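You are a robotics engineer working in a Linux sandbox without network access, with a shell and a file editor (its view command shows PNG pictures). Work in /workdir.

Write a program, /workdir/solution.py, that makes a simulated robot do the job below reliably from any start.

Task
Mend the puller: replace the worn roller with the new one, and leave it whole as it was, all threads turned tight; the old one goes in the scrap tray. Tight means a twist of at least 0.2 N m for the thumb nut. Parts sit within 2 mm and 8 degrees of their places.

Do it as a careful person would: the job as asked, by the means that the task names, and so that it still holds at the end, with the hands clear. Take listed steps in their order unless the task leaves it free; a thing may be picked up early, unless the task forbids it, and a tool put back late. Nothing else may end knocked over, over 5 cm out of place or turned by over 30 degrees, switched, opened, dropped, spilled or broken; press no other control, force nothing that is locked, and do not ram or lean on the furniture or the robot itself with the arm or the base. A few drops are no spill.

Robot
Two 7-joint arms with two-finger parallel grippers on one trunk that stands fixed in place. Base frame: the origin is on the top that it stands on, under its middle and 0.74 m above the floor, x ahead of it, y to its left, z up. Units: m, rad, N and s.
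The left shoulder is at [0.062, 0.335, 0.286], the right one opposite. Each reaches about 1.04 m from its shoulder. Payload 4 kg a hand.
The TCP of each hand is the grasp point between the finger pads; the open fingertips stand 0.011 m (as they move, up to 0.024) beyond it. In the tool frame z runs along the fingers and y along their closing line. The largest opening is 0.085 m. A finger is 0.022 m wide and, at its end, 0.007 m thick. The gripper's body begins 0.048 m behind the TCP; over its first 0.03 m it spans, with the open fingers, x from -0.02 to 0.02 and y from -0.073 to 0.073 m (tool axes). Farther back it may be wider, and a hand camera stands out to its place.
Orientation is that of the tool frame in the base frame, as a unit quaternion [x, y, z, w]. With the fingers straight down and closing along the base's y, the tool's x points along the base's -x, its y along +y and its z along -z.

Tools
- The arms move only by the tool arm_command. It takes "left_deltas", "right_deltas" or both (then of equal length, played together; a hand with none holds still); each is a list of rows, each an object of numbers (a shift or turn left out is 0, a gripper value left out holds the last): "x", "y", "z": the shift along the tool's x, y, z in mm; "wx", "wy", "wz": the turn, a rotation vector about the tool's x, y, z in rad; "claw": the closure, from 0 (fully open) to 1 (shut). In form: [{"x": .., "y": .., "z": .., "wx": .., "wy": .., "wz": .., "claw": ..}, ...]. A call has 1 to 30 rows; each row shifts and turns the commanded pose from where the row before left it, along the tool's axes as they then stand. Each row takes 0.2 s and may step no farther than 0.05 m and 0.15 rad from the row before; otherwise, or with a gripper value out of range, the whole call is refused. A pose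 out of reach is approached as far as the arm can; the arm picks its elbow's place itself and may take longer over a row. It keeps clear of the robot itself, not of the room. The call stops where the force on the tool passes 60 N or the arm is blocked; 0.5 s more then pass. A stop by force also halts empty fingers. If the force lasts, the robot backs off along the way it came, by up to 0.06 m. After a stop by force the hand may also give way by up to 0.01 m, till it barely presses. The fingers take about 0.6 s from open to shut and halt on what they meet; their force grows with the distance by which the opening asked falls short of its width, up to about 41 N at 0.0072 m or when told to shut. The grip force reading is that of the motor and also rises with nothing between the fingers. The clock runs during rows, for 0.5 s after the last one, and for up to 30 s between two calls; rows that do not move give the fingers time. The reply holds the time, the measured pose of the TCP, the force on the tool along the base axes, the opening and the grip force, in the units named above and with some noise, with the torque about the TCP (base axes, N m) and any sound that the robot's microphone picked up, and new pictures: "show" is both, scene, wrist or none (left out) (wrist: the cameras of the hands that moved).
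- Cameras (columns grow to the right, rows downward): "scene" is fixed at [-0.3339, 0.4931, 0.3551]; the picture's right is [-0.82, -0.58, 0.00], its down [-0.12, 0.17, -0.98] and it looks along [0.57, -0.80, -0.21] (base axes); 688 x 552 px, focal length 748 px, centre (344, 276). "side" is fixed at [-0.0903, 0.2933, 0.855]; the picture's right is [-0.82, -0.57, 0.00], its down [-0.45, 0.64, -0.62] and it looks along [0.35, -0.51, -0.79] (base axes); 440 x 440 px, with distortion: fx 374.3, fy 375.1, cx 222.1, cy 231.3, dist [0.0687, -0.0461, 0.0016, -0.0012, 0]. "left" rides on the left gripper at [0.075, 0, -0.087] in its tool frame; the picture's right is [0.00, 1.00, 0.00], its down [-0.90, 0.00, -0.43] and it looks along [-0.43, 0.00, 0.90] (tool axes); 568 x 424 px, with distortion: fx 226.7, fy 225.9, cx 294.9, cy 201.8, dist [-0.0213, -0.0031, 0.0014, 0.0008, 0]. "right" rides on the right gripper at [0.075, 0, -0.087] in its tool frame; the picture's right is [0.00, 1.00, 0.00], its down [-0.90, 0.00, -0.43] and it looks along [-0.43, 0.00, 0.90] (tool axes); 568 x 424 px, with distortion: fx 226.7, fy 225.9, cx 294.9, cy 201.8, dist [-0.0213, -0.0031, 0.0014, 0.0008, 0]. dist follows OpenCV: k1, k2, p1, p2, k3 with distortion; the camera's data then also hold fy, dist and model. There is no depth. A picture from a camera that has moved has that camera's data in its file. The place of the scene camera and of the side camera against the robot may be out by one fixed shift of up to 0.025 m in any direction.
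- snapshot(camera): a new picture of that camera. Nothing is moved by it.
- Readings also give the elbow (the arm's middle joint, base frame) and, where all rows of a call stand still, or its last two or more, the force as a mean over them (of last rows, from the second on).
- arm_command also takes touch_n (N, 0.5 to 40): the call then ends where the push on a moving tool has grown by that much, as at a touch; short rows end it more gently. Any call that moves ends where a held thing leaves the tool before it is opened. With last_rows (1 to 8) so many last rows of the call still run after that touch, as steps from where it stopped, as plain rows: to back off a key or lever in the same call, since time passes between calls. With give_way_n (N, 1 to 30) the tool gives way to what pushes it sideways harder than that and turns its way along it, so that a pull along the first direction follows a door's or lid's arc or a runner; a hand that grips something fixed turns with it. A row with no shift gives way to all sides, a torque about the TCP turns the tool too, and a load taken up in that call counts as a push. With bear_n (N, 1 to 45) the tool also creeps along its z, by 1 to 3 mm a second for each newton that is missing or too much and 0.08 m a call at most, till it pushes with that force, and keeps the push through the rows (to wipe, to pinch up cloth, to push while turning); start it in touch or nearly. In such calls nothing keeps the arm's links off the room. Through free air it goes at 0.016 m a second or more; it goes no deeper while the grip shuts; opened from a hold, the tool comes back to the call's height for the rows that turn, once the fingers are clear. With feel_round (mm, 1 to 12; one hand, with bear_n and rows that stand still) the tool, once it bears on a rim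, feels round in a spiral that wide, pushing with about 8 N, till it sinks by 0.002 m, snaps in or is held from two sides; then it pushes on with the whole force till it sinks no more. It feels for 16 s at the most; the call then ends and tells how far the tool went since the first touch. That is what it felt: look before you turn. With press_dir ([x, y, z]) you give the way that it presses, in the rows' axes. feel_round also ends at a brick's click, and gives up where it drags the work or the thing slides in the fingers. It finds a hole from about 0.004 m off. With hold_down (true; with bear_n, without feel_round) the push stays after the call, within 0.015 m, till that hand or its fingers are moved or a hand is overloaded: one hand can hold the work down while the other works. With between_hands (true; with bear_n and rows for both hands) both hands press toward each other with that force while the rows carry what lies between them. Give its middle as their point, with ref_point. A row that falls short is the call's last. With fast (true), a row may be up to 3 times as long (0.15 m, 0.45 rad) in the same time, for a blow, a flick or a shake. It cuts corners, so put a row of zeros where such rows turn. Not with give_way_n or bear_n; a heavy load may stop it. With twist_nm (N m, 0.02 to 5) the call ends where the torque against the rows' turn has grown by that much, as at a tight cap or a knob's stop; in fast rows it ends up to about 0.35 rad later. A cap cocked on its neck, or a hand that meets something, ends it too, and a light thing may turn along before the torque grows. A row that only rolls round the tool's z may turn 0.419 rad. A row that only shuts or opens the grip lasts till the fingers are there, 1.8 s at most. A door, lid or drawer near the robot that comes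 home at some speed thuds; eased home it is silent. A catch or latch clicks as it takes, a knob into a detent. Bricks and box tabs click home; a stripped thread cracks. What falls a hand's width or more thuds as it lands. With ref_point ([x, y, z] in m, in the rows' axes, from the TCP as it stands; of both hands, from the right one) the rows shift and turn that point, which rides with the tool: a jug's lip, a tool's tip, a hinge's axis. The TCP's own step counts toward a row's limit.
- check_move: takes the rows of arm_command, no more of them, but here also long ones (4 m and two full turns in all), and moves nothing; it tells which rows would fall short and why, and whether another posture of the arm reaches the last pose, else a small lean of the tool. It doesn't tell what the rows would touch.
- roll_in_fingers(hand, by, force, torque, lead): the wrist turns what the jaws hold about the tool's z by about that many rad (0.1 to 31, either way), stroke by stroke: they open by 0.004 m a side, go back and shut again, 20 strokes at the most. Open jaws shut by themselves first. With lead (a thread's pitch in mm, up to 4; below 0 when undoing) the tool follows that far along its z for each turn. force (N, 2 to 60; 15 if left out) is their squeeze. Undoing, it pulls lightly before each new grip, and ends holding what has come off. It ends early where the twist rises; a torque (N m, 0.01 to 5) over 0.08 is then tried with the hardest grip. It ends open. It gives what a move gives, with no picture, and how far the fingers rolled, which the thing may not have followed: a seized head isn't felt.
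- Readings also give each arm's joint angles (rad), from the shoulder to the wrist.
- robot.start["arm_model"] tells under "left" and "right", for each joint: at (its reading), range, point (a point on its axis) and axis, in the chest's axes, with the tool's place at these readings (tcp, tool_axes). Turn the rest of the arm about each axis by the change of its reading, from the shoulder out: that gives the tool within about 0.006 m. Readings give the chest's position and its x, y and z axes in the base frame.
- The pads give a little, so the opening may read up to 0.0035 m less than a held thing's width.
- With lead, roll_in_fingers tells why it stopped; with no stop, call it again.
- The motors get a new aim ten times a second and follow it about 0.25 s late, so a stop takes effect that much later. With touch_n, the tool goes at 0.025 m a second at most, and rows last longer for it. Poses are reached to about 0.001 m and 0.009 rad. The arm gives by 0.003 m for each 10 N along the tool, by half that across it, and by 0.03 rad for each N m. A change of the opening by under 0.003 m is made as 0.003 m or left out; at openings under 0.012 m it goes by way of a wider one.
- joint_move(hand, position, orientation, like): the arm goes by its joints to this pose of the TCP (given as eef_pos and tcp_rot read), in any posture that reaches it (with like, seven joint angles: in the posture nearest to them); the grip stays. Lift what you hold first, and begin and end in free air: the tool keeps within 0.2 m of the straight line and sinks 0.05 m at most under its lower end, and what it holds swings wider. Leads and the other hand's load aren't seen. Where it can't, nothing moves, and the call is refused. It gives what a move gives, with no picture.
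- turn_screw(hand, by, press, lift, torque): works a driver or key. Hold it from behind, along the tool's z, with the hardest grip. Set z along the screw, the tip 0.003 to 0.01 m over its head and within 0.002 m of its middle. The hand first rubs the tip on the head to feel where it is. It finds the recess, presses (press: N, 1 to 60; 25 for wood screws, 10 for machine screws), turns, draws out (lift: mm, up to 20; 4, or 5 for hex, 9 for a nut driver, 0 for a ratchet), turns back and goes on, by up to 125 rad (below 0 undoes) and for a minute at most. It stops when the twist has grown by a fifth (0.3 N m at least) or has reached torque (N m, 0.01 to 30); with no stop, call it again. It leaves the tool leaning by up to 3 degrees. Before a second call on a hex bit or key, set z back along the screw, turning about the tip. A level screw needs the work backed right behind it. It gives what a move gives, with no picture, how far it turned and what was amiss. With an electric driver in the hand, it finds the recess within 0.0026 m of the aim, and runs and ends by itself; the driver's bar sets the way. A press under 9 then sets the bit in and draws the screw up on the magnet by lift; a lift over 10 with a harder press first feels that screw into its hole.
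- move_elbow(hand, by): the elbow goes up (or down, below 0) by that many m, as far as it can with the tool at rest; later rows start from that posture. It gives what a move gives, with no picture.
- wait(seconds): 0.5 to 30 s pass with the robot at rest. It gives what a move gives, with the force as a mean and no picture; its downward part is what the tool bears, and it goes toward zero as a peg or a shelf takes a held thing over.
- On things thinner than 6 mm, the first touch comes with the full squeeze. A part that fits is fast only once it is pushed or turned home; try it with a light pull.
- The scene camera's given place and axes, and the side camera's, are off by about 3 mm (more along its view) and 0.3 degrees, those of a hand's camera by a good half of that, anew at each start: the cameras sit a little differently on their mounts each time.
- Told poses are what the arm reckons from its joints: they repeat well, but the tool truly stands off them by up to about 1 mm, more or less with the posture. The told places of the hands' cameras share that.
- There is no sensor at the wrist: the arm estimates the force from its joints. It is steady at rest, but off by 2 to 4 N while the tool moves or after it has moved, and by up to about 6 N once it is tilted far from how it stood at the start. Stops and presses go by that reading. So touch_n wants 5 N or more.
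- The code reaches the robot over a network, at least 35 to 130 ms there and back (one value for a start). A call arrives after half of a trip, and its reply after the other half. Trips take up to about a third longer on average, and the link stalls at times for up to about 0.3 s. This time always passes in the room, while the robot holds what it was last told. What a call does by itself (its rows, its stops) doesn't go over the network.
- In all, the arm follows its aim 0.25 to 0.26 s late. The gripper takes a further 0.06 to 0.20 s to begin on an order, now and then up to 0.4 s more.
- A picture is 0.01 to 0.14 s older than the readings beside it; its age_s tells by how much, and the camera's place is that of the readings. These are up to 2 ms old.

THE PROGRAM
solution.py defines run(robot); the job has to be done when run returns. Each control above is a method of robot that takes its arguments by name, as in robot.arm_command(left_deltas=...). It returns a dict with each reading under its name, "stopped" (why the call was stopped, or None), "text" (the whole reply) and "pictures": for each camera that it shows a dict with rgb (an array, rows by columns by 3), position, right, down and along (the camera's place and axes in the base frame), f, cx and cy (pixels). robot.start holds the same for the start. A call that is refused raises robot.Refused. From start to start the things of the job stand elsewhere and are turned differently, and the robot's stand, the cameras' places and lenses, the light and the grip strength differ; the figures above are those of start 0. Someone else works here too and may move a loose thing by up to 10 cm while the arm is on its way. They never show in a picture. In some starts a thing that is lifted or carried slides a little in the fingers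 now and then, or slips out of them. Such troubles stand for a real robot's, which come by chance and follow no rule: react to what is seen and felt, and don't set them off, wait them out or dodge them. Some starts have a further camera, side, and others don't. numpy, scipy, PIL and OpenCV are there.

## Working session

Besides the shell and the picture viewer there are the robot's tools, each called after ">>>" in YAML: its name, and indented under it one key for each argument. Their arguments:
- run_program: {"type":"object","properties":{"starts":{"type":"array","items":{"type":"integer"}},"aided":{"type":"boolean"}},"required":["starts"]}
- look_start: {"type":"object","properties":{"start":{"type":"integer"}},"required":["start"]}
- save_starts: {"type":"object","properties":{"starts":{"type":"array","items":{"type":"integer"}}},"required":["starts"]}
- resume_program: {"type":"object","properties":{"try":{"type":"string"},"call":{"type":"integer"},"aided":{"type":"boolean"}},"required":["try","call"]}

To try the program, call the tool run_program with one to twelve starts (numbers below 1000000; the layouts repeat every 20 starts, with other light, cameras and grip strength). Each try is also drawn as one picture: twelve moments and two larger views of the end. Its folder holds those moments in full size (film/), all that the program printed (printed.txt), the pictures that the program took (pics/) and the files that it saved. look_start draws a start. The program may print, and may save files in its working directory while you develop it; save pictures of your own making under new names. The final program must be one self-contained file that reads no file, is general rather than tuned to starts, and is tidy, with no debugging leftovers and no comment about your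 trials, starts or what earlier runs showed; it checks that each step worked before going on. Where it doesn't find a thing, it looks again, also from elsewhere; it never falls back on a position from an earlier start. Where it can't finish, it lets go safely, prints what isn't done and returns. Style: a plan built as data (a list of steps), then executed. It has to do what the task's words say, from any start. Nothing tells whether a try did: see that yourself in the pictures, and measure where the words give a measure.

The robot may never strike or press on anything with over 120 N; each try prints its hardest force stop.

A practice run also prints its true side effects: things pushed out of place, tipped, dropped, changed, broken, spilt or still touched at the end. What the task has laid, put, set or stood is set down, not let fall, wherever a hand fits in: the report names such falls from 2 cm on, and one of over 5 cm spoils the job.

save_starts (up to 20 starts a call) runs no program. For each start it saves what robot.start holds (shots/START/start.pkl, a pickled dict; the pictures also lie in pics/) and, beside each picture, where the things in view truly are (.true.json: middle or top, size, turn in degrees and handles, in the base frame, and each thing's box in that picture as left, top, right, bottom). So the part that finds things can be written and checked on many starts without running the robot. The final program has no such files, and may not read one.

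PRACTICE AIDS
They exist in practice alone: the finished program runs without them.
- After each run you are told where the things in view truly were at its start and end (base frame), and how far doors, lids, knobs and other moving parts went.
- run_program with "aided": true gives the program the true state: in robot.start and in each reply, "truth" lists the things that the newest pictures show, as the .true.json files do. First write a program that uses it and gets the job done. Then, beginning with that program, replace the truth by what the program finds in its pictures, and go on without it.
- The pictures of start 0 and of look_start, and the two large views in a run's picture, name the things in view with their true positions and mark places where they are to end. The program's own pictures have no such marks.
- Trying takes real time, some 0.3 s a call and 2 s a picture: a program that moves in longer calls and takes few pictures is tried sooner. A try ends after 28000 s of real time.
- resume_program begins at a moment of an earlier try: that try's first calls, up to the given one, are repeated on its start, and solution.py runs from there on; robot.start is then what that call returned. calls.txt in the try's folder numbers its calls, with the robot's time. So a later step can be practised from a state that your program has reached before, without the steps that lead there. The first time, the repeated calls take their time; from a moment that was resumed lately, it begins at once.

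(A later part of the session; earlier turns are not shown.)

```bash
cd /workdir && sed -n 421,810p src/d_job.py; cat src/z_dev.py; cat build.py
```

```text
        """The places in a view that look like a thing and are not taken by another, best first.

        Flat and pale things are sought upright, by their edges; round ones by their colour, however they lie.
        """
        kind, bench, found = KINDS[name], self.bench, []
        others = {other: place for other, place in self.places.items() if other != name}
        rivals = [other for other in others
                  if KINDS[other].tint == kind.tint or KINDS[other].round and other not in self.seated]
        taken = np.array(bench.robot + [KINDS[other].block(others[other]) for other in rivals])

        def allowed(points):
            in_sight = bench.from_strangers(np.linspace(points, view.eye, 6)[:4]).min(0) > 0
            near = np.linalg.norm(points - self.places[name].top, axis=-1) < STRAY
            return in_sight & near & (bench.beside(taken, points).min(-1) > 0)

        def floor(points):
            return bench.floor(points, [name])

        if not kind.round or kind.tint == PALE:
            step, top = 0.0012 if kind.round else 0.002, around * [1, 1, 0] + [0, 0, kind.height]
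            score, place = match(view, kind, top, span, allowed, headings_of(kind, step), step, floor)
            found += [place] if score > 0.5 else []
        if kind.round:
            hidden = [others[other].top + KINDS[other].hull * 1.15 for other in rivals]
            found += [Place(point, tilt=LYING) for point in patches(view, kind, around, span, allowed, floor, hidden)
                      if kind.tint != PALE or floor(point) == BASE_TOP]
        return found

    def examine(self, name, sighting):
        """Look closely at a sighting of a thing, from two sides if it may have tumbled. Tells whether it is there."""
        kind, lost = KINDS[name], self.places[name]
        if not sighting.tilt:
            view = self.look_at(sighting.top, 0.11)
            self.places[name] = sighting
            if self.locate(view, name):
                return True
            self.places[name] = lost
            return False
        views = [self.look_at(sighting.top, 0.07)]
        for seen in self.sightings(views[0], name, sighting.top, 0.025)[:1]:
            views.append(self.look_at(seen.top, 0.07, YAWS[np.cos(YAWS - self.arm.pose[3]) < 0.3]))
            self.places[name] = posture(views, kind, seen.top, lambda spot: self.bench.floor(spot, [name])) or lost
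        return self.places[name] is not lost

    # ---- getting about

    def balls(self):
        """The hand as it is now, with what it holds."""
        balls = hand_balls(self.arm.opening)
        if self.hold:
            balls = np.vstack([balls, np.pad(self.hold.hull, ((0, 0), (0, 1)))])
        return balls

    def way_to(self, pose):
        """A free way to a pose: level and as low as may be, straight or else by way of the puller; or None."""
        start, balls = self.arm.pose, self.balls()
        if np.linalg.norm((pose - start) * [1, 1, 0, 0.1, 0.3]) < 0.006:
            return [pose]
        hub, room_now = self.bench.on_puller(0.035, 0, 0), self.bench.room(start[None], balls)
        heights = np.arange(min(start[2], pose[2]), 0.36, 0.01)
        heights = sorted([start[2], pose[2], *heights], key=lambda z: abs(z - start[2]) + abs(z - pose[2]) - z / 99)
        for height, corners in product(heights, ([start, pose], [start, [*hub, *start[3:]], [*hub, *pose[3:]], pose])):
            corners = np.array(corners)
            corners[:, 2] = height
            poses = np.concatenate([np.linspace(a, b, int(np.linalg.norm((b - a) * [1, 1, 0, 0.1, 0.3]) / 0.008) + 2)
                                    for a, b in zip(corners, corners[1:])])
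            if self.arm.reaches(poses[1:]).all():
                room = self.bench.room(poses, balls)
                wanted = np.clip(min(room[0], room[-1]) - 0.001, 0.004 + 0.008 * (height < 0.12), 0.012)
                gaining = room > room_now - 0.001 + 0.002 * np.arange(len(room))
                if ((room > wanted) | gaining & (height >= 0.12)).all():
                    return [*corners, pose]
        return None

    def travel(self, pose):
        way = self.way_to(pose)
        if way is None:
            raise NoRoom("there is no free way for the hand")
        for waypoint in way:
            if abs(waypoint - self.arm.pose).max() > 0.0003:
                self.carry(waypoint)

    def carry(self, pose, step=0.04):
        self.arm.move(pose, step)
        if self.hold:
            self.check_grip(self.hold.name)

    def ranked(self, poses, balls, without=(), costs=0.0, rise=HOVER):
        """Those poses that are in reach and leave room for the hand: roomy, upright and untried ones first."""
        costs = costs + 0.05 * abs(poses[:, 3] - HOME_YAW) + abs(poses[:, 4]) + 0.3 * (poses[:, 4] != 0)
        costs = costs + 0.25 * sum(alike(poses, pose) for pose in self.failed)
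        reached = self.arm.reaches(poses) & self.arm.reaches(poses + UP * rise)
        poses, costs = poses[reached], costs[reached]
        room = self.bench.room(poses, balls, without) if len(poses) else costs
        order = np.argsort(costs + 40 * (0.010 - room).clip(0) + 200 * (0.004 - room).clip(0))
        return poses[order[room[order] > 0]]

    def first_open(self, poses, rise=HOVER):
        """The first of poses that the arm can get over and go down to."""
        for _ in range(15):
            if not len(poses):
                break
            way = self.way_to(poses[0] + UP * rise)
            if way is not None and self.arm.can_follow(way + [poses[0]]):
                self.tried.append(poses[0])
                return poses[0]
            poses = poses[~alike(poses, poses[0])]
        raise NoRoom("there is no room for the hand")

    # ---- taking and putting

    def grasps(self, name, yaws, leans, shares=1.0):
        """The poses that have the fingers round a part where it is, down to at most shares of its height."""
        kind, place = KINDS[name], self.places[name]
        depth = kind.tall(place.tilt) - 0.0015 - FINGER_WIDTH / 2 * abs(np.sin(leans))
        depth = np.minimum(depth, np.minimum(shares * kind.tall(place.tilt), 0.028 if place.tilt else kind.depth))
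        poses = np.stack(np.broadcast_arrays(*place.top[:2], place.top[2] - depth / 2, yaws, leans), -1).astype(float)
        ahead = depth / 2 / np.cos(leans) - fingertip(kind.width)
        poses[..., :3] += tool_axes(poses)[..., 2] * np.asarray(ahead)[..., None]
        return poses

    def turning_grasp(self, name, yaw, leans):
        """The pose round a fallen part at the first lean whose fingertips just clear the floor at both leans."""
        kind, place, tool = KINDS[name], self.places[name], tool_axes([0, 0, 0, yaw, leans[0]])
        hull = (kind.origin(place) + kind.hull @ place.axes.T) @ tool
        ups = np.column_stack([np.sin(leans), -np.cos(leans)])
        x, z = np.linalg.solve(ups, (hull[:, ::2] @ ups.T).min(0) + 0.0015 + FINGER_WIDTH / 2 * abs(ups[:, 0]))
        return np.array([*tool @ [x, hull[:, 1].mean(), z - fingertip(kind.width)], yaw, leans[0]])

    def reach_round(self, name, yaw):
        """Bring the open fingers round a part that is on the puller."""
        pose = self.grasps(name, yaw, 0.0)
        self.arm.fingers(KINDS[name].width + SLACK)
        self.travel(pose + UP * (0.105 + fingertip(KINDS[name].width) - pose[2]))
        self.descend(pose)

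    def descend(self, pose):
        self.arm.move(pose, 0.01, touch_n=10)

    def fetch(self, name):
        """Have a part upright in the upright hand, clear of the table and the puller."""
        for _ in range(6):
            if not self.hold:
                self.grasp(name)
            self.lift()
            if not self.hold.lean and not self.hold.fallen:
                return
            self.set_aside()
        raise Trouble(f"the {name} cannot be taken upright")

    def grasp(self, name):
        """Find a part and shut the fingers on it. Where that fails, make it easier for the next attempt."""
        try:
            if self.places[name].tilt:
                self.search(name)
            if name in self.seated and KINDS[name] is NUT:
                self.unscrew(name)
                return
            if name in self.seated:
                self.reach_round(name, self.puller_yaw())
            elif self.places[name].tilt:
                self.reach_round_fallen(name)
            else:
                self.reach_round_loose(name)
        except (NotSeen, NoRoom) as trouble:
            if name not in self.seated:
                self.make_way(name, trouble)
            raise
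        self.arm.fingers(0)
        self.check_grip(name)
        self.take_hold(name)

    def draw_clear(self, name):
        """Put the shut fingers on top of a part that has no room round it, and slide it to where it has more."""
        arm, bench, kind, place = self.arm, self.bench, KINDS[name], self.places[name]
        outline, blocks = kind.origin(place) + kind.hull @ place.axes.T, bench.blocks([name])
        underneath = (bench.beside(blocks, place.top) < 0) & (blocks[:, 6] < outline[:, 2].min() + 0.002)
        blocks = blocks[~underneath]
        poses = np.array([[*place.top[:2], place.top[2] + fingertip(0), yaw, 0] for yaw in YAWS])
        arm.fingers(0)
        pose = self.first_open(self.ranked(poses, hand_balls(0), [name]))

        def margin(shift):
            points, way = outline + shift[:3], np.linspace(pose, pose + shift, 6)
            if not arm.reaches(way).all() or bench.room(way, hand_balls(0), [name]).min() < 0:
                return -np.inf
            return min(0.035, bench.beside(blocks, points).min(), bench.at(bench.gap, points).min())

        shifts = [way * np.array([np.cos(angle), np.sin(angle), 0, 0, 0])
                  for angle, way in product(np.arange(16) * np.pi / 8, (0.025, 0.05))]
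        shift = max(shifts, key=lambda shift: margin(shift) + margin(shift / 2))
        if margin(shift) > -np.inf:
            self.travel(pose + UP * HOVER)
            if arm.push(pose - UP * 0.004, 0.004, touch_n=6) and not arm.push(arm.pose - UP * 0.003):
                arm.push(arm.pose + shift, 0.004, touch_n=20)
            self.lose(name)

    def lift(self):
        foot = self.foot_height()
        clear = STUD_TOP + 0.013 if foot > BASE_TOP / 2 else 0.03 if self.hold.fallen else 0.015
        if foot < clear:
            self.carry(self.arm.pose + UP * (clear - foot), 0.01)

    def reach_round_fallen(self, name):
        """Bring the open fingers round a fallen part: leaning so as to turn it up, or else just to move it."""
        kind, place = KINDS[name], self.places[name]
        yaws = YAWS if abs(np.sin(place.tilt)) < 0.4 else place.heading + np.pi * np.arange(-4, 3)
        turning = [self.turning_grasp(name, yaw, TURN_UP[::way]) for yaw, way in product(yaws, (1, -1))
                   if place.tilt == UPSIDE_DOWN or place.tilt == LYING
                   and (not kind.hub or way * np.cos(yaw - place.heading) > 0)]
        if abs(np.sin(place.tilt)) > 0.9:
            yaws = np.r_[yaws, yaws + np.pi / 2]
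        yaws, leans, shares = np.array(list(product(yaws, LEANS[abs(LEANS) < 0.55], (1, 0.65)))).T
        poses = np.vstack([*turning, self.grasps(name, yaws, leans, shares)])
        costs = np.r_[np.zeros(len(turning)), 4 - 2 * shares]
        self.arm.fingers(kind.width + SLACK)
        pose = self.first_open(self.ranked(poses, hand_balls(kind.width + SLACK), [name], costs))
        self.travel(pose + UP * HOVER)
        self.descend(pose)

    def reach_round_loose(self, name):
        """Bring the open fingers round a part that stands loose, watching it on the way down."""
        arm, kind = self.arm, KINDS[name]
        arm.fingers(kind.width + SLACK)
        for _ in range(5):
            place, just_over = self.places[name], UP * (kind.depth + 0.008)
            across = place.heading + np.pi * np.arange(-3.5, 3)
            poses = self.grasps(name, *np.array(list(product(YAWS if kind.round else across, LEANS))).T)
            costs = 0.2 * self.hiding(place.top, poses + just_over)
            pose = self.first_open(self.ranked(poses, hand_balls(kind.width + SLACK), [name], costs))
            self.travel(pose + UP * HOVER)
            if self.stays_put(name):
                turn = 0 if kind.round else wrapped(2 * (self.places[name].heading - place.heading)) / 2
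                pose = self.grasps(name, pose[3] + turn, pose[4])
                arm.move(pose + just_over)
                if self.hiding(place.top, arm.pose) or self.stays_put(name):
                    self.descend(pose)
                    return
        raise Trouble(f"the {name} does not stay put")

    def stays_put(self, name):
        """Measure a part anew. Tells whether it is still just where it was."""
        before = self.places[name]
        if not self.locate(self.arm.view(self.mount), name):
            self.lose(name)
            raise Trouble(f"the {name} is not where it was")
        turn = 0 if KINDS[name].round else wrapped(2 * (self.places[name].heading - before.heading)) / 2
        return np.linalg.norm(self.places[name].top - before.top) < 0.003 and abs(turn) < 0.05

    def foot_height(self):
        return (self.arm.pose[:3] + self.hold.hull @ self.arm.axes.T)[:, 2].min()

    def take_hold(self, name):
        arm, kind, place = self.arm, KINDS[name], self.places.pop(name)
        yaw, lean = arm.pose[3], arm.pose[4] if abs(arm.pose[4]) > 0.03 else 0.0
        axes = tool_axes([0, 0, 0, yaw, lean]).T @ place.axes
        origin = (kind.origin(place) - arm.tcp) @ arm.axes
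        origin[1] = axes[1, 2] * kind.height / 2
        if place.tilt and abs(lean) > 0.56:
            lean = TURN_UP.sum() - lean
        self.hold = Hold(name, origin, axes, yaw - place.heading, lean, bool(place.tilt))
        self.seated.discard(name)
        self.parked.discard(name)

    def grips(self, name):
        """Whether the opening fits the part; one that lies on its side may be held by its ends."""
        kind, fallen = KINDS[name], self.hold.fallen if self.hold else self.places[name].tilt
        return any(abs(self.arm.opening - size) < 0.004 for size in (kind.width, kind.height if fallen else -1))

    def check_grip(self, name):
        if not self.grips(name):
            self.lose(name)
            raise Trouble(f"the {name} is not between the fingers")

    def check_hold(self):
        """See that the part still sits in the fingers as it was taken."""
        hold, kind, view = self.hold, KINDS[self.hold.name], self.arm.view(self.mount)
        edges = kind.edges_from((CAMERA_PLACE - hold.origin) @ hold.axes) if kind.smooth else kind.edges

        def scene(numbers):
            axes = Rotation.from_rotvec([0, *numbers[3:]]).as_matrix() @ hold.axes
            return [(view, placed(placed(edges, hold.origin + numbers[:3], axes), view.tcp, view.tool))]

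        doubt = [0.003, 0.0005, 0, 0, 0] if kind.round else [0.003, 0.0005, 0.0005, 0.05, 0.01]
        fits = [fit(scene, [slide, 0, 0, 0, 0], doubt, (5, 3, 2, 1.5), kind.blur) for slide in (0, 0.003, 0.006, 0.009)]
        numbers, share = max(fits, key=lambda result: result[1])
        if abs(numbers[0]) > 0.0015 or abs(numbers[3]) > 0.035 or share < 0.25:
            raise Trouble(f"the {hold.name} has slid in the fingers")

    def parking_poses(self, hold):
        """The poses that stand a held part on a bare place with room round it, the best ones first."""
        kind, bench = KINDS[hold.name], self.bench
        spots = bench.points[::3, ::3][bench.bare[::3, ::3] & (bench.gap[::3, ::3] > 0.04)]
        spots = spots[(np.linalg.norm(spots[:, :2] - self.arm.shoulder[:2], axis=1) < 0.67) & (spots[:, 0] > 0)]
        taken = [*bench.blocks(), *self.blocked, *(block for name, block in self.reserved.items() if name != hold.name)]
        if "new roller" in self.places:
            taken.append(NEW_ROLLER.block(self.places["new roller"], 0.012))
        clearance = np.minimum(bench.beside(np.array(taken), bench.points).min(-1), bench.gap + 0.008)
        choices = []
        for yaw in HOME_YAW + np.radians([0, -45, -90, 45] if kind.round else np.arange(-150, 91, 15)):
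            outline = spots[:, None] + kind.hull[kind.hull[:, 2] == 0] @ turned(yaw - hold.turn).T
            margin = bench.at(clearance, outline).min(-1)
            free = (margin > 0.018) & (bench.at(bench.bare, outline).mean(-1) > 0.7)
            far = np.linalg.norm(spots[free] - bench.on_puller(0.035, 0, 0), axis=1)
            choices.append(np.column_stack([hold.poses(spots[free], 0, yaw, hold.lean), far]))
        choices = np.concatenate(choices)
        choices, balls = choices[self.arm.reaches(choices[:, :5] * [1, 1, 1, 1, 0])], hand_balls(kind.width + SLACK)
        if hold.fallen:
            turnable = False
            for flip, lean in zip((0, np.pi), TURN_UP):
                grasps = choices[:, :5].copy()
                grasps[:, 2:] = np.stack(np.broadcast_arrays(0.025, handy(grasps[:, 3] - hold.turn + flip), lean), -1)
                turnable = turnable | self.arm.reaches(grasps) & (bench.room(grasps, balls) > 0.008)
            choices[:, 5] += ~turnable
        return self.ranked(choices[:, :5], balls, costs=choices[:, 5])

    def set_aside(self):
        """Stand the held part on the table."""
        pose = self.first_open(self.parking_poses(self.hold), rise=0.035)
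        self.travel(pose + UP * 0.035)
        self.reserved.pop(self.hold.name, None)
        self.set_down(pose, self.hold.place(pose))

    def lower(self, pose):
        """Lower the held part till it touches. Tells how far the hand is left above the pose."""
        self.arm.push(pose - UP * 0.001, 0.004, touch_n=10)
        self.check_grip(self.hold.name)
        return self.arm.tcp[2] - pose[2]

    def set_down(self, pose, place):
        """Lower the held part till it stands, let go of it and see that it is in its place.

        A part that is stopped early meets something, unless it is stopped just as early in another place.
        """
        hold, early = self.hold, self.lower(pose)
        if early > 0.006 and abs(early - hold.early) > 0.003:
            hold.early = early
            self.blocked.append(KINDS[hold.name].block(place))
            raise Trouble(f"something is in the way of the {hold.name}")
        self.let_go(hold.name, place)
        if hold.fallen:
            return
        if not self.locate(self.arm.view(self.mount), hold.name):
            self.lose(hold.name)
            raise Trouble(f"the {hold.name} does not stand where it was put")
        self.parked.add(hold.name)

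    def let_go(self, name, place):
        self.hold, self.places[name] = None, place
        self.arm.fingers(KINDS[name].width + SLACK)
        self.arm.move(self.arm.pose + UP * HOVER, 0.02)


def handy(yaw):
    """The same yaw within the turn that the wrist can make."""
    return YAWS.mean() + wrapped(yaw - YAWS.mean())


def alike(poses, pose):
    return np.linalg.norm((poses - pose) * [1, 1, 0.3, 0.06, 0.2], axis=1) < 0.025


def anywhere(points):
    return True


def headings_of(kind, step):
    """The headings to try in a search with pixels of that size."""
    return [0.0] if kind.round else np.arange(-np.pi / 2, np.pi / 2, 2 * step / kind.radius)


def run(robot):
    job, steps, failures, all_failures = Job(robot), list(PLAN), 0, 0
    while steps and failures < ATTEMPTS and all_failures < ALL_ATTEMPTS:
        action, *things = steps[0]
        try:
            getattr(job, action)(*things)
            steps, failures, job.tried, job.failed = steps[1:], 0, [], []
        except Trouble as trouble:
            print(f"{action}: {trouble}")
            steps, failures, all_failures = [*trouble.detour, *steps], failures + 1, all_failures + 1
            job.back_off()
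    if steps:
        job.give_up()
        print("Not done:", "; ".join(" ".join(step) for step in steps))
    else:
        print("The puller is mended and the worn roller is in the scrap tray.")


# ================= development hook (not part of the final program)
import pickle as _pk, time as _tm, traceback as _tb, os as _os
np.set_printoptions(suppress=True, linewidth=220, precision=1)
_LOG = []; _NOTES = open('notes.txt', 'w'); _T = [0.0]
_JOB = []
class _Hand(BaseException): pass
def _note(*a):
    print(f'[{len(_LOG)} t{_T[0]:.0f}]', *a, file=_NOTES, flush=True)
class _Rec:
    def __init__(s, robot, old=None, upto=0):
        s.r = robot; s.Refused = robot.Refused; s.old = old; s.upto = upto; s.truth = {}
        s.start = old['start'] if old else robot.start
    def __getattr__(s, name):
        def f(**kw):
            i = len(_LOG)
            if i == s.upto and s.old and 'experiment' in globals() and not _JOB[1:]: _JOB.append(1); raise _Hand()
            if i < s.upto:
                n, k, rep = s.old['log'][i]
                if n != name: _note('REPLAY MISMATCH', i, n, name)
                _LOG.append((n, k, rep)); rep = _unpack(rep)
            else:
                try: rep = getattr(s.r, name)(**kw)
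                except s.Refused as e:
                    _note('REFUSED', name, e); _LOG.append((name, kw, {'refused': str(e)})); raise
                _LOG.append((name, kw, _pack(rep)))
            if 'refused' in rep: raise s.Refused(rep['refused'])
            _T[0] = rep.get('t', _T[0])
            if rep.get('stopped'): _note('   STOP', rep['stopped'][:150], np.array(rep.get('right_eef_pos', 0)) * 1000)
            odd = [l for l in rep['text'].split('\n') if not l.startswith(('left_', 'right_', 'chest', 't:', 'right joints', 'left joints', 'every row', 'stopped', 'head pan', 'stops so far'))]
            if odd: _note('   TEXT', ' | '.join(odd)[:250])
            return rep
        return f
def _pack(rep):
    rep = dict(rep); rep['pictures'] = {c: dict(p, rgb=cv2.imencode('.png', p['rgb'])[1]) for c, p in rep.get('pictures', {}).items()}; return rep
def _unpack(rep):
    rep = dict(rep); rep['pictures'] = {c: dict(p, rgb=cv2.imdecode(p['rgb'], 1)) for c, p in rep.get('pictures', {}).items()}; return rep
def _wrap(owner, name, say):
    g = globals() if owner is None else None
    f = g[name] if g else getattr(owner, name)
    def w(*a, **k):
        r = f(*a, **k)
        try: say(r, *a, **k)
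        except Exception as e: _note('note failed', name, repr(e))
        return r
    if g: g[name] = w
    else: setattr(owner, name, w)
def _truth(job, name):
    key = {'new roller': 'roller'}.get(name, name.replace('left ', '').replace('right ', ''))
    ts = [t for t in job.arm.reply.get('truth') or [] if t['name'] == key]
    if not ts: return ''
    p = job.places[name].top if name in job.places else job.arm.tcp
    t = min(ts, key=lambda t: np.linalg.norm(np.array(t['centre'][:2]) - p[:2]))
    return f"truth {np.array(t['centre']) * 1000} yaw {t['yaw']} tilt {t['tilt']}"
_wrap(None, 'match', lambda r, v, kind, *a: _note('   match %.2f' % r[0], r[1] and (r[1].top * 1000, round(float(np.degrees(r[1].heading)), 1))))
_wrap(None, 'fit', lambda r, scene, *a, **k: 'posture' not in scene.__qualname__ and _note('   fit %.2f' % r[1], r[0] * 1000))
_wrap(Job, 'locate', lambda r, job, v, name, *a, **k: _note('  locate', name, r, job.places[name].top * 1000, _truth(job, name)))
_wrap(Job, 'first_open', lambda r, job, poses, **k: _note('  best', r[:3] * 1000, np.degrees(r[3:]), 'of', len(poses)))
_wrap(Job, 'take_hold', lambda r, job, name: _note('  hold', name, job.hold.origin * 1000, 'lean %.0f' % np.degrees(job.hold.lean), 'op', job.arm.opening, 'grip', job.arm.reply['right_grasp_force']))
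_wrap(Job, 'nut_is_free', lambda r, job: _note('  free', r, (np.diff([_LOG[i][2]['right_eef_pos'][2] for i in (-3, -2, -1)]) * 1000), [_LOG[i][2]['right_force'][2] for i in (-3, -2, -1)]))
_wrap(Arm, 'roll', lambda r, arm, angle, **k: arm.opening < 0.03 and abs(angle) > 1 and _note('  roll %.2f' % angle, (arm.tcp - arm.aim) * 1000, 'F', arm.reply['right_force'], 'Mz', arm.twist, [(t['centre'][2], t['yaw']) for t in arm.reply.get('truth') or [] if t['name'] == 'thumb nut' and np.linalg.norm(t['centre'][:2] - arm.tcp[:2]) < 0.01]))
_wrap(Arm, 'push', lambda r, arm, pose, step=0.04, **k: step < 0.005 and 'touch_n' in k and _note('  push', pose[:3] * 1000, 'off', (arm.tcp - pose[:3]) * 1000, 'F', arm.reply['right_force']))
_wrap(Job, 'tighten', lambda r, job, start: _note('  tighten', r, [l[2]['right_moment'][2] for l in _LOG[-13:]]))
_wrap(Job, '__init__', lambda r, job, robot: _JOB.append(job))
_wrap(None, 'posture', lambda r, views, kind, foot, floor: _note('   posture', r and (r.top * 1000, np.degrees([r.heading, r.tilt])), [(t['name'], t['centre'], t['yaw'], t['tilt']) for t in _JOB[0].arm.reply.get('truth') or [] if 'centre' in t and np.linalg.norm(t['centre'][:2] - foot[:2]) < 0.02]))
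_wrap(Job, 'sightings', lambda r, job, view, name, around, span: _note('  sightings', name, [p.top * 1000 for p in r[:4]]))
_wrap(Job, 'middle_of_play', lambda r, job: _note('  play', [np.array(l[2]['right_eef_pos'][:2]) * 1000 for l in _LOG[-6:]], r * 1000))
_wrap(Arm, 'feel_round', lambda r, arm: _note('  feel', arm.tcp * 1000))
def _steps():
    for name in {s[0] for s in PLAN}:
        def mk(name, f):
            def w(job, *a):
                _note('STEP', name, *a)
                try: return f(job, *a)
                except Trouble as e: _note('TROUBLE', e); raise
            return w
        setattr(Job, name, mk(name, getattr(Job, name)))
_steps()
_run = run
def run(robot):
    old = _pk.load(open(REPLAY[0], 'rb')) if REPLAY else None
    rec = _Rec(robot, old, REPLAY[1] if REPLAY else 0)
    try:
        try: _run(rec)
        except _Hand: experiment(_JOB[0])
    except Exception: _note(_tb.format_exc()); print('CRASH', _tb.format_exc()[-300:])
    finally: _pk.dump({'start': rec.start, 'log': _LOG}, open('log.pkl', 'wb'))
import builtins as _bi
def print(*a, **k):
    text = ' '.join(map(str, a))
    if 'file' in k: _bi.print(*a, **k)
    elif text.startswith(('The puller', 'Not done', 'CRASH')): _bi.print(text[:60] if text[0] != 'C' else text)
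import sys,glob
main=''.join(open(f).read() for f in sorted(glob.glob('/workdir/src/[a-y]_*.py')))
open('/workdir/main.py','w').write(main)
args=[a for a in sys.argv[1:] if not a.endswith('.py')]; extra=''.join(open(a).read() for a in sys.argv[1:] if a.endswith('.py'))
if args[0]=='final': open('/workdir/solution.py','w').write(main)
else:
    rep=None if len(args)<2 else (f'/workdir/runs/{args[1]}/log.pkl',int(args[2]))
    open('/workdir/solution.py','w').write(main+f'\nREPLAY={rep!r}\n'+open('/workdir/src/z_dev.py').read()+'\n'+extra)
```

```bash
cd /workdir && python3 build.py dev && cat mock.py | head -60 && time python3 mock.py 0 11 15 16 2>&1 | tail -30
```

```text
"""Planning-only mock: poses are integrated, perception is replaced by the truth."""
import pickle,sys,time,numpy as np,main as M,drawb
from scipy.spatial.transform import Rotation as Rot
ST=pickle.load(open('shots/0/start.pkl','rb'))
class Robot:
    class Refused(Exception): pass
    def __init__(s):
        s.start=ST; s.p=np.array([0.24,0.0,0.15]); s.R=M.tool_axes([0,0,0,M.HOME_YAW,0]); s.op=0.085; s.job=None; s.trace=[]
    def rep(s,**k):
        return dict(right_eef_pos=s.p.tolist(),right_tcp_rot=Rot.from_matrix(s.R).as_quat(),right_opening=s.op,right_moment=[0,0,0],right_force=[0,0,0],stopped=None,text='ok',**k)
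    def arm_command(s,right_deltas,**k):
        assert len(right_deltas)<=30
        for r in right_deltas:
            s.p=s.p+s.R@np.array([r.get(a,0) for a in 'xyz'])/1000; s.R=s.R@Rot.from_rotvec([r.get(a,0) for a in ('wx','wy','wz')]).as_matrix()
            if 'claw' in r: s.op=0.0853*(1-r['claw']) if r['claw']<1 else M.KINDS[s.name].width
            s.trace.append(s.p.copy())
        return s.rep()
    def check_move(s,right_deltas):
        p,R=s.p.copy(),s.R.copy()
        for r in right_deltas:
            p=p+R@np.array([r.get(a,0) for a in 'xyz'])/1000; R=R@Rot.from_rotvec([r.get(a,0) for a in ('wx','wy','wz')]).as_matrix()
            if np.hypot(*(p[:2]-[0.062,0.335]))<0.125 or np.hypot(*((p+R@[0.075,0,0])[:2]-[0.062,0.335]))<0.095: return dict(text='short')
        return dict(text='ok')
def job_for(v):
    r=Robot(); job=M.Job(r); job.arm.read(r.rep()); job.arm.restart(); b=job.bench; b.bare=v['bare'].copy(); t=v['truth']
    b.puller=M.Place(np.array([*t['gear cover']['centre'][:2],0]),0)
    b.places['new roller']=M.Place(np.array([*t['roller']['centre'][:2],0.03]))
    b.places['scrap tray']=M.Place(np.array([*t['scrap tray']['centre'][:2],0.028]),np.radians(t['scrap tray']['yaw']+90))
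    job.seated=set(M.PARTS)-{'new roller'}; b.places.update({n:job.seat(n) for n in job.seated}); b.map_strangers()
    r.p=b.on_puller(0,0,0.125); job.arm.read(r.rep()); job.arm.restart()
    job.arm.view=lambda m:None; job.locate=lambda *a,**k:True; job.check_hold=lambda **k:None; job.middle_of_play=lambda: job.arm.pose[:2]
    return r,job
def play(k,v):
    r,job=job_for(v); im=None; t0=time.time(); info=[]
    fo=job.first_open
    def f(poses,**kw):
        p=fo(poses,**kw); info.append((r.name,len(poses),np.degrees(p[3:]).round().tolist())); return p
    job.first_open=f
    for action,*things in M.PLAN[3:]:
        if action in("screw_tight","check_work"): continue
        r.name=things[0] if things else None
        if action=='scrap': im=drawb.draw(job.bench,str(k)); n=len(info)
        try: getattr(job,action)(*things)
        except M.Trouble as e:
            print(k,'FAIL',action,things,e); return im if im is not None else drawb.draw(job.bench,str(k)+' FAIL')
    print(k,'ok %.0fs'%(time.time()-t0),'choices',[i[1] for i in info[:10]],'roller',[i[2] for i in info if 'roller' in (i[0] or '')],'zmax %.2f'%max(p[2] for p in r.trace[:-12]))
    return im
if __name__=='__main__':
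    B=pickle.load(open('benches.pkl','rb')); ks=[int(a) for a in sys.argv[1:]] or sorted(B)
    drawb.sheet([play(k,B[k]) for k in ks],'v/parked.png')
0 ok 4s choices [2202, 1610, 443, 354, 834, 442, 429, 357, 258, 1093] roller [[-90.0, 0.0], [-45.0, 10.0], [-90.0, -30.0], [-45.0, -30.0], [-15.0, 0.0]] zmax 0.16
11 ok 4s choices [3017, 1222, 906, 827, 2377, 809, 767, 653, 451, 940] roller [[-90.0, 0.0], [-30.0, 10.0], [-90.0, -20.0], [-45.0, -20.0], [-15.0, 0.0]] zmax 0.16
15 ok 5s choices [646, 304, 205, 158, 348, 110, 106, 68, 17, 6] roller [[-90.0, 0.0], [-90.0, -5.0], [-105.0, -5.0], [-180.0, -5.0], [-195.0, 0.0]] zmax 0.23
16 ok 3s choices [1618, 430, 270, 258, 870, 254, 235, 210, 46, 338] roller [[-90.0, 0.0], [-90.0, 0.0], [-15.0, 0.0]] zmax 0.16
real	0m17.429s
user	0m15.207s
sys	0m2.362s
```

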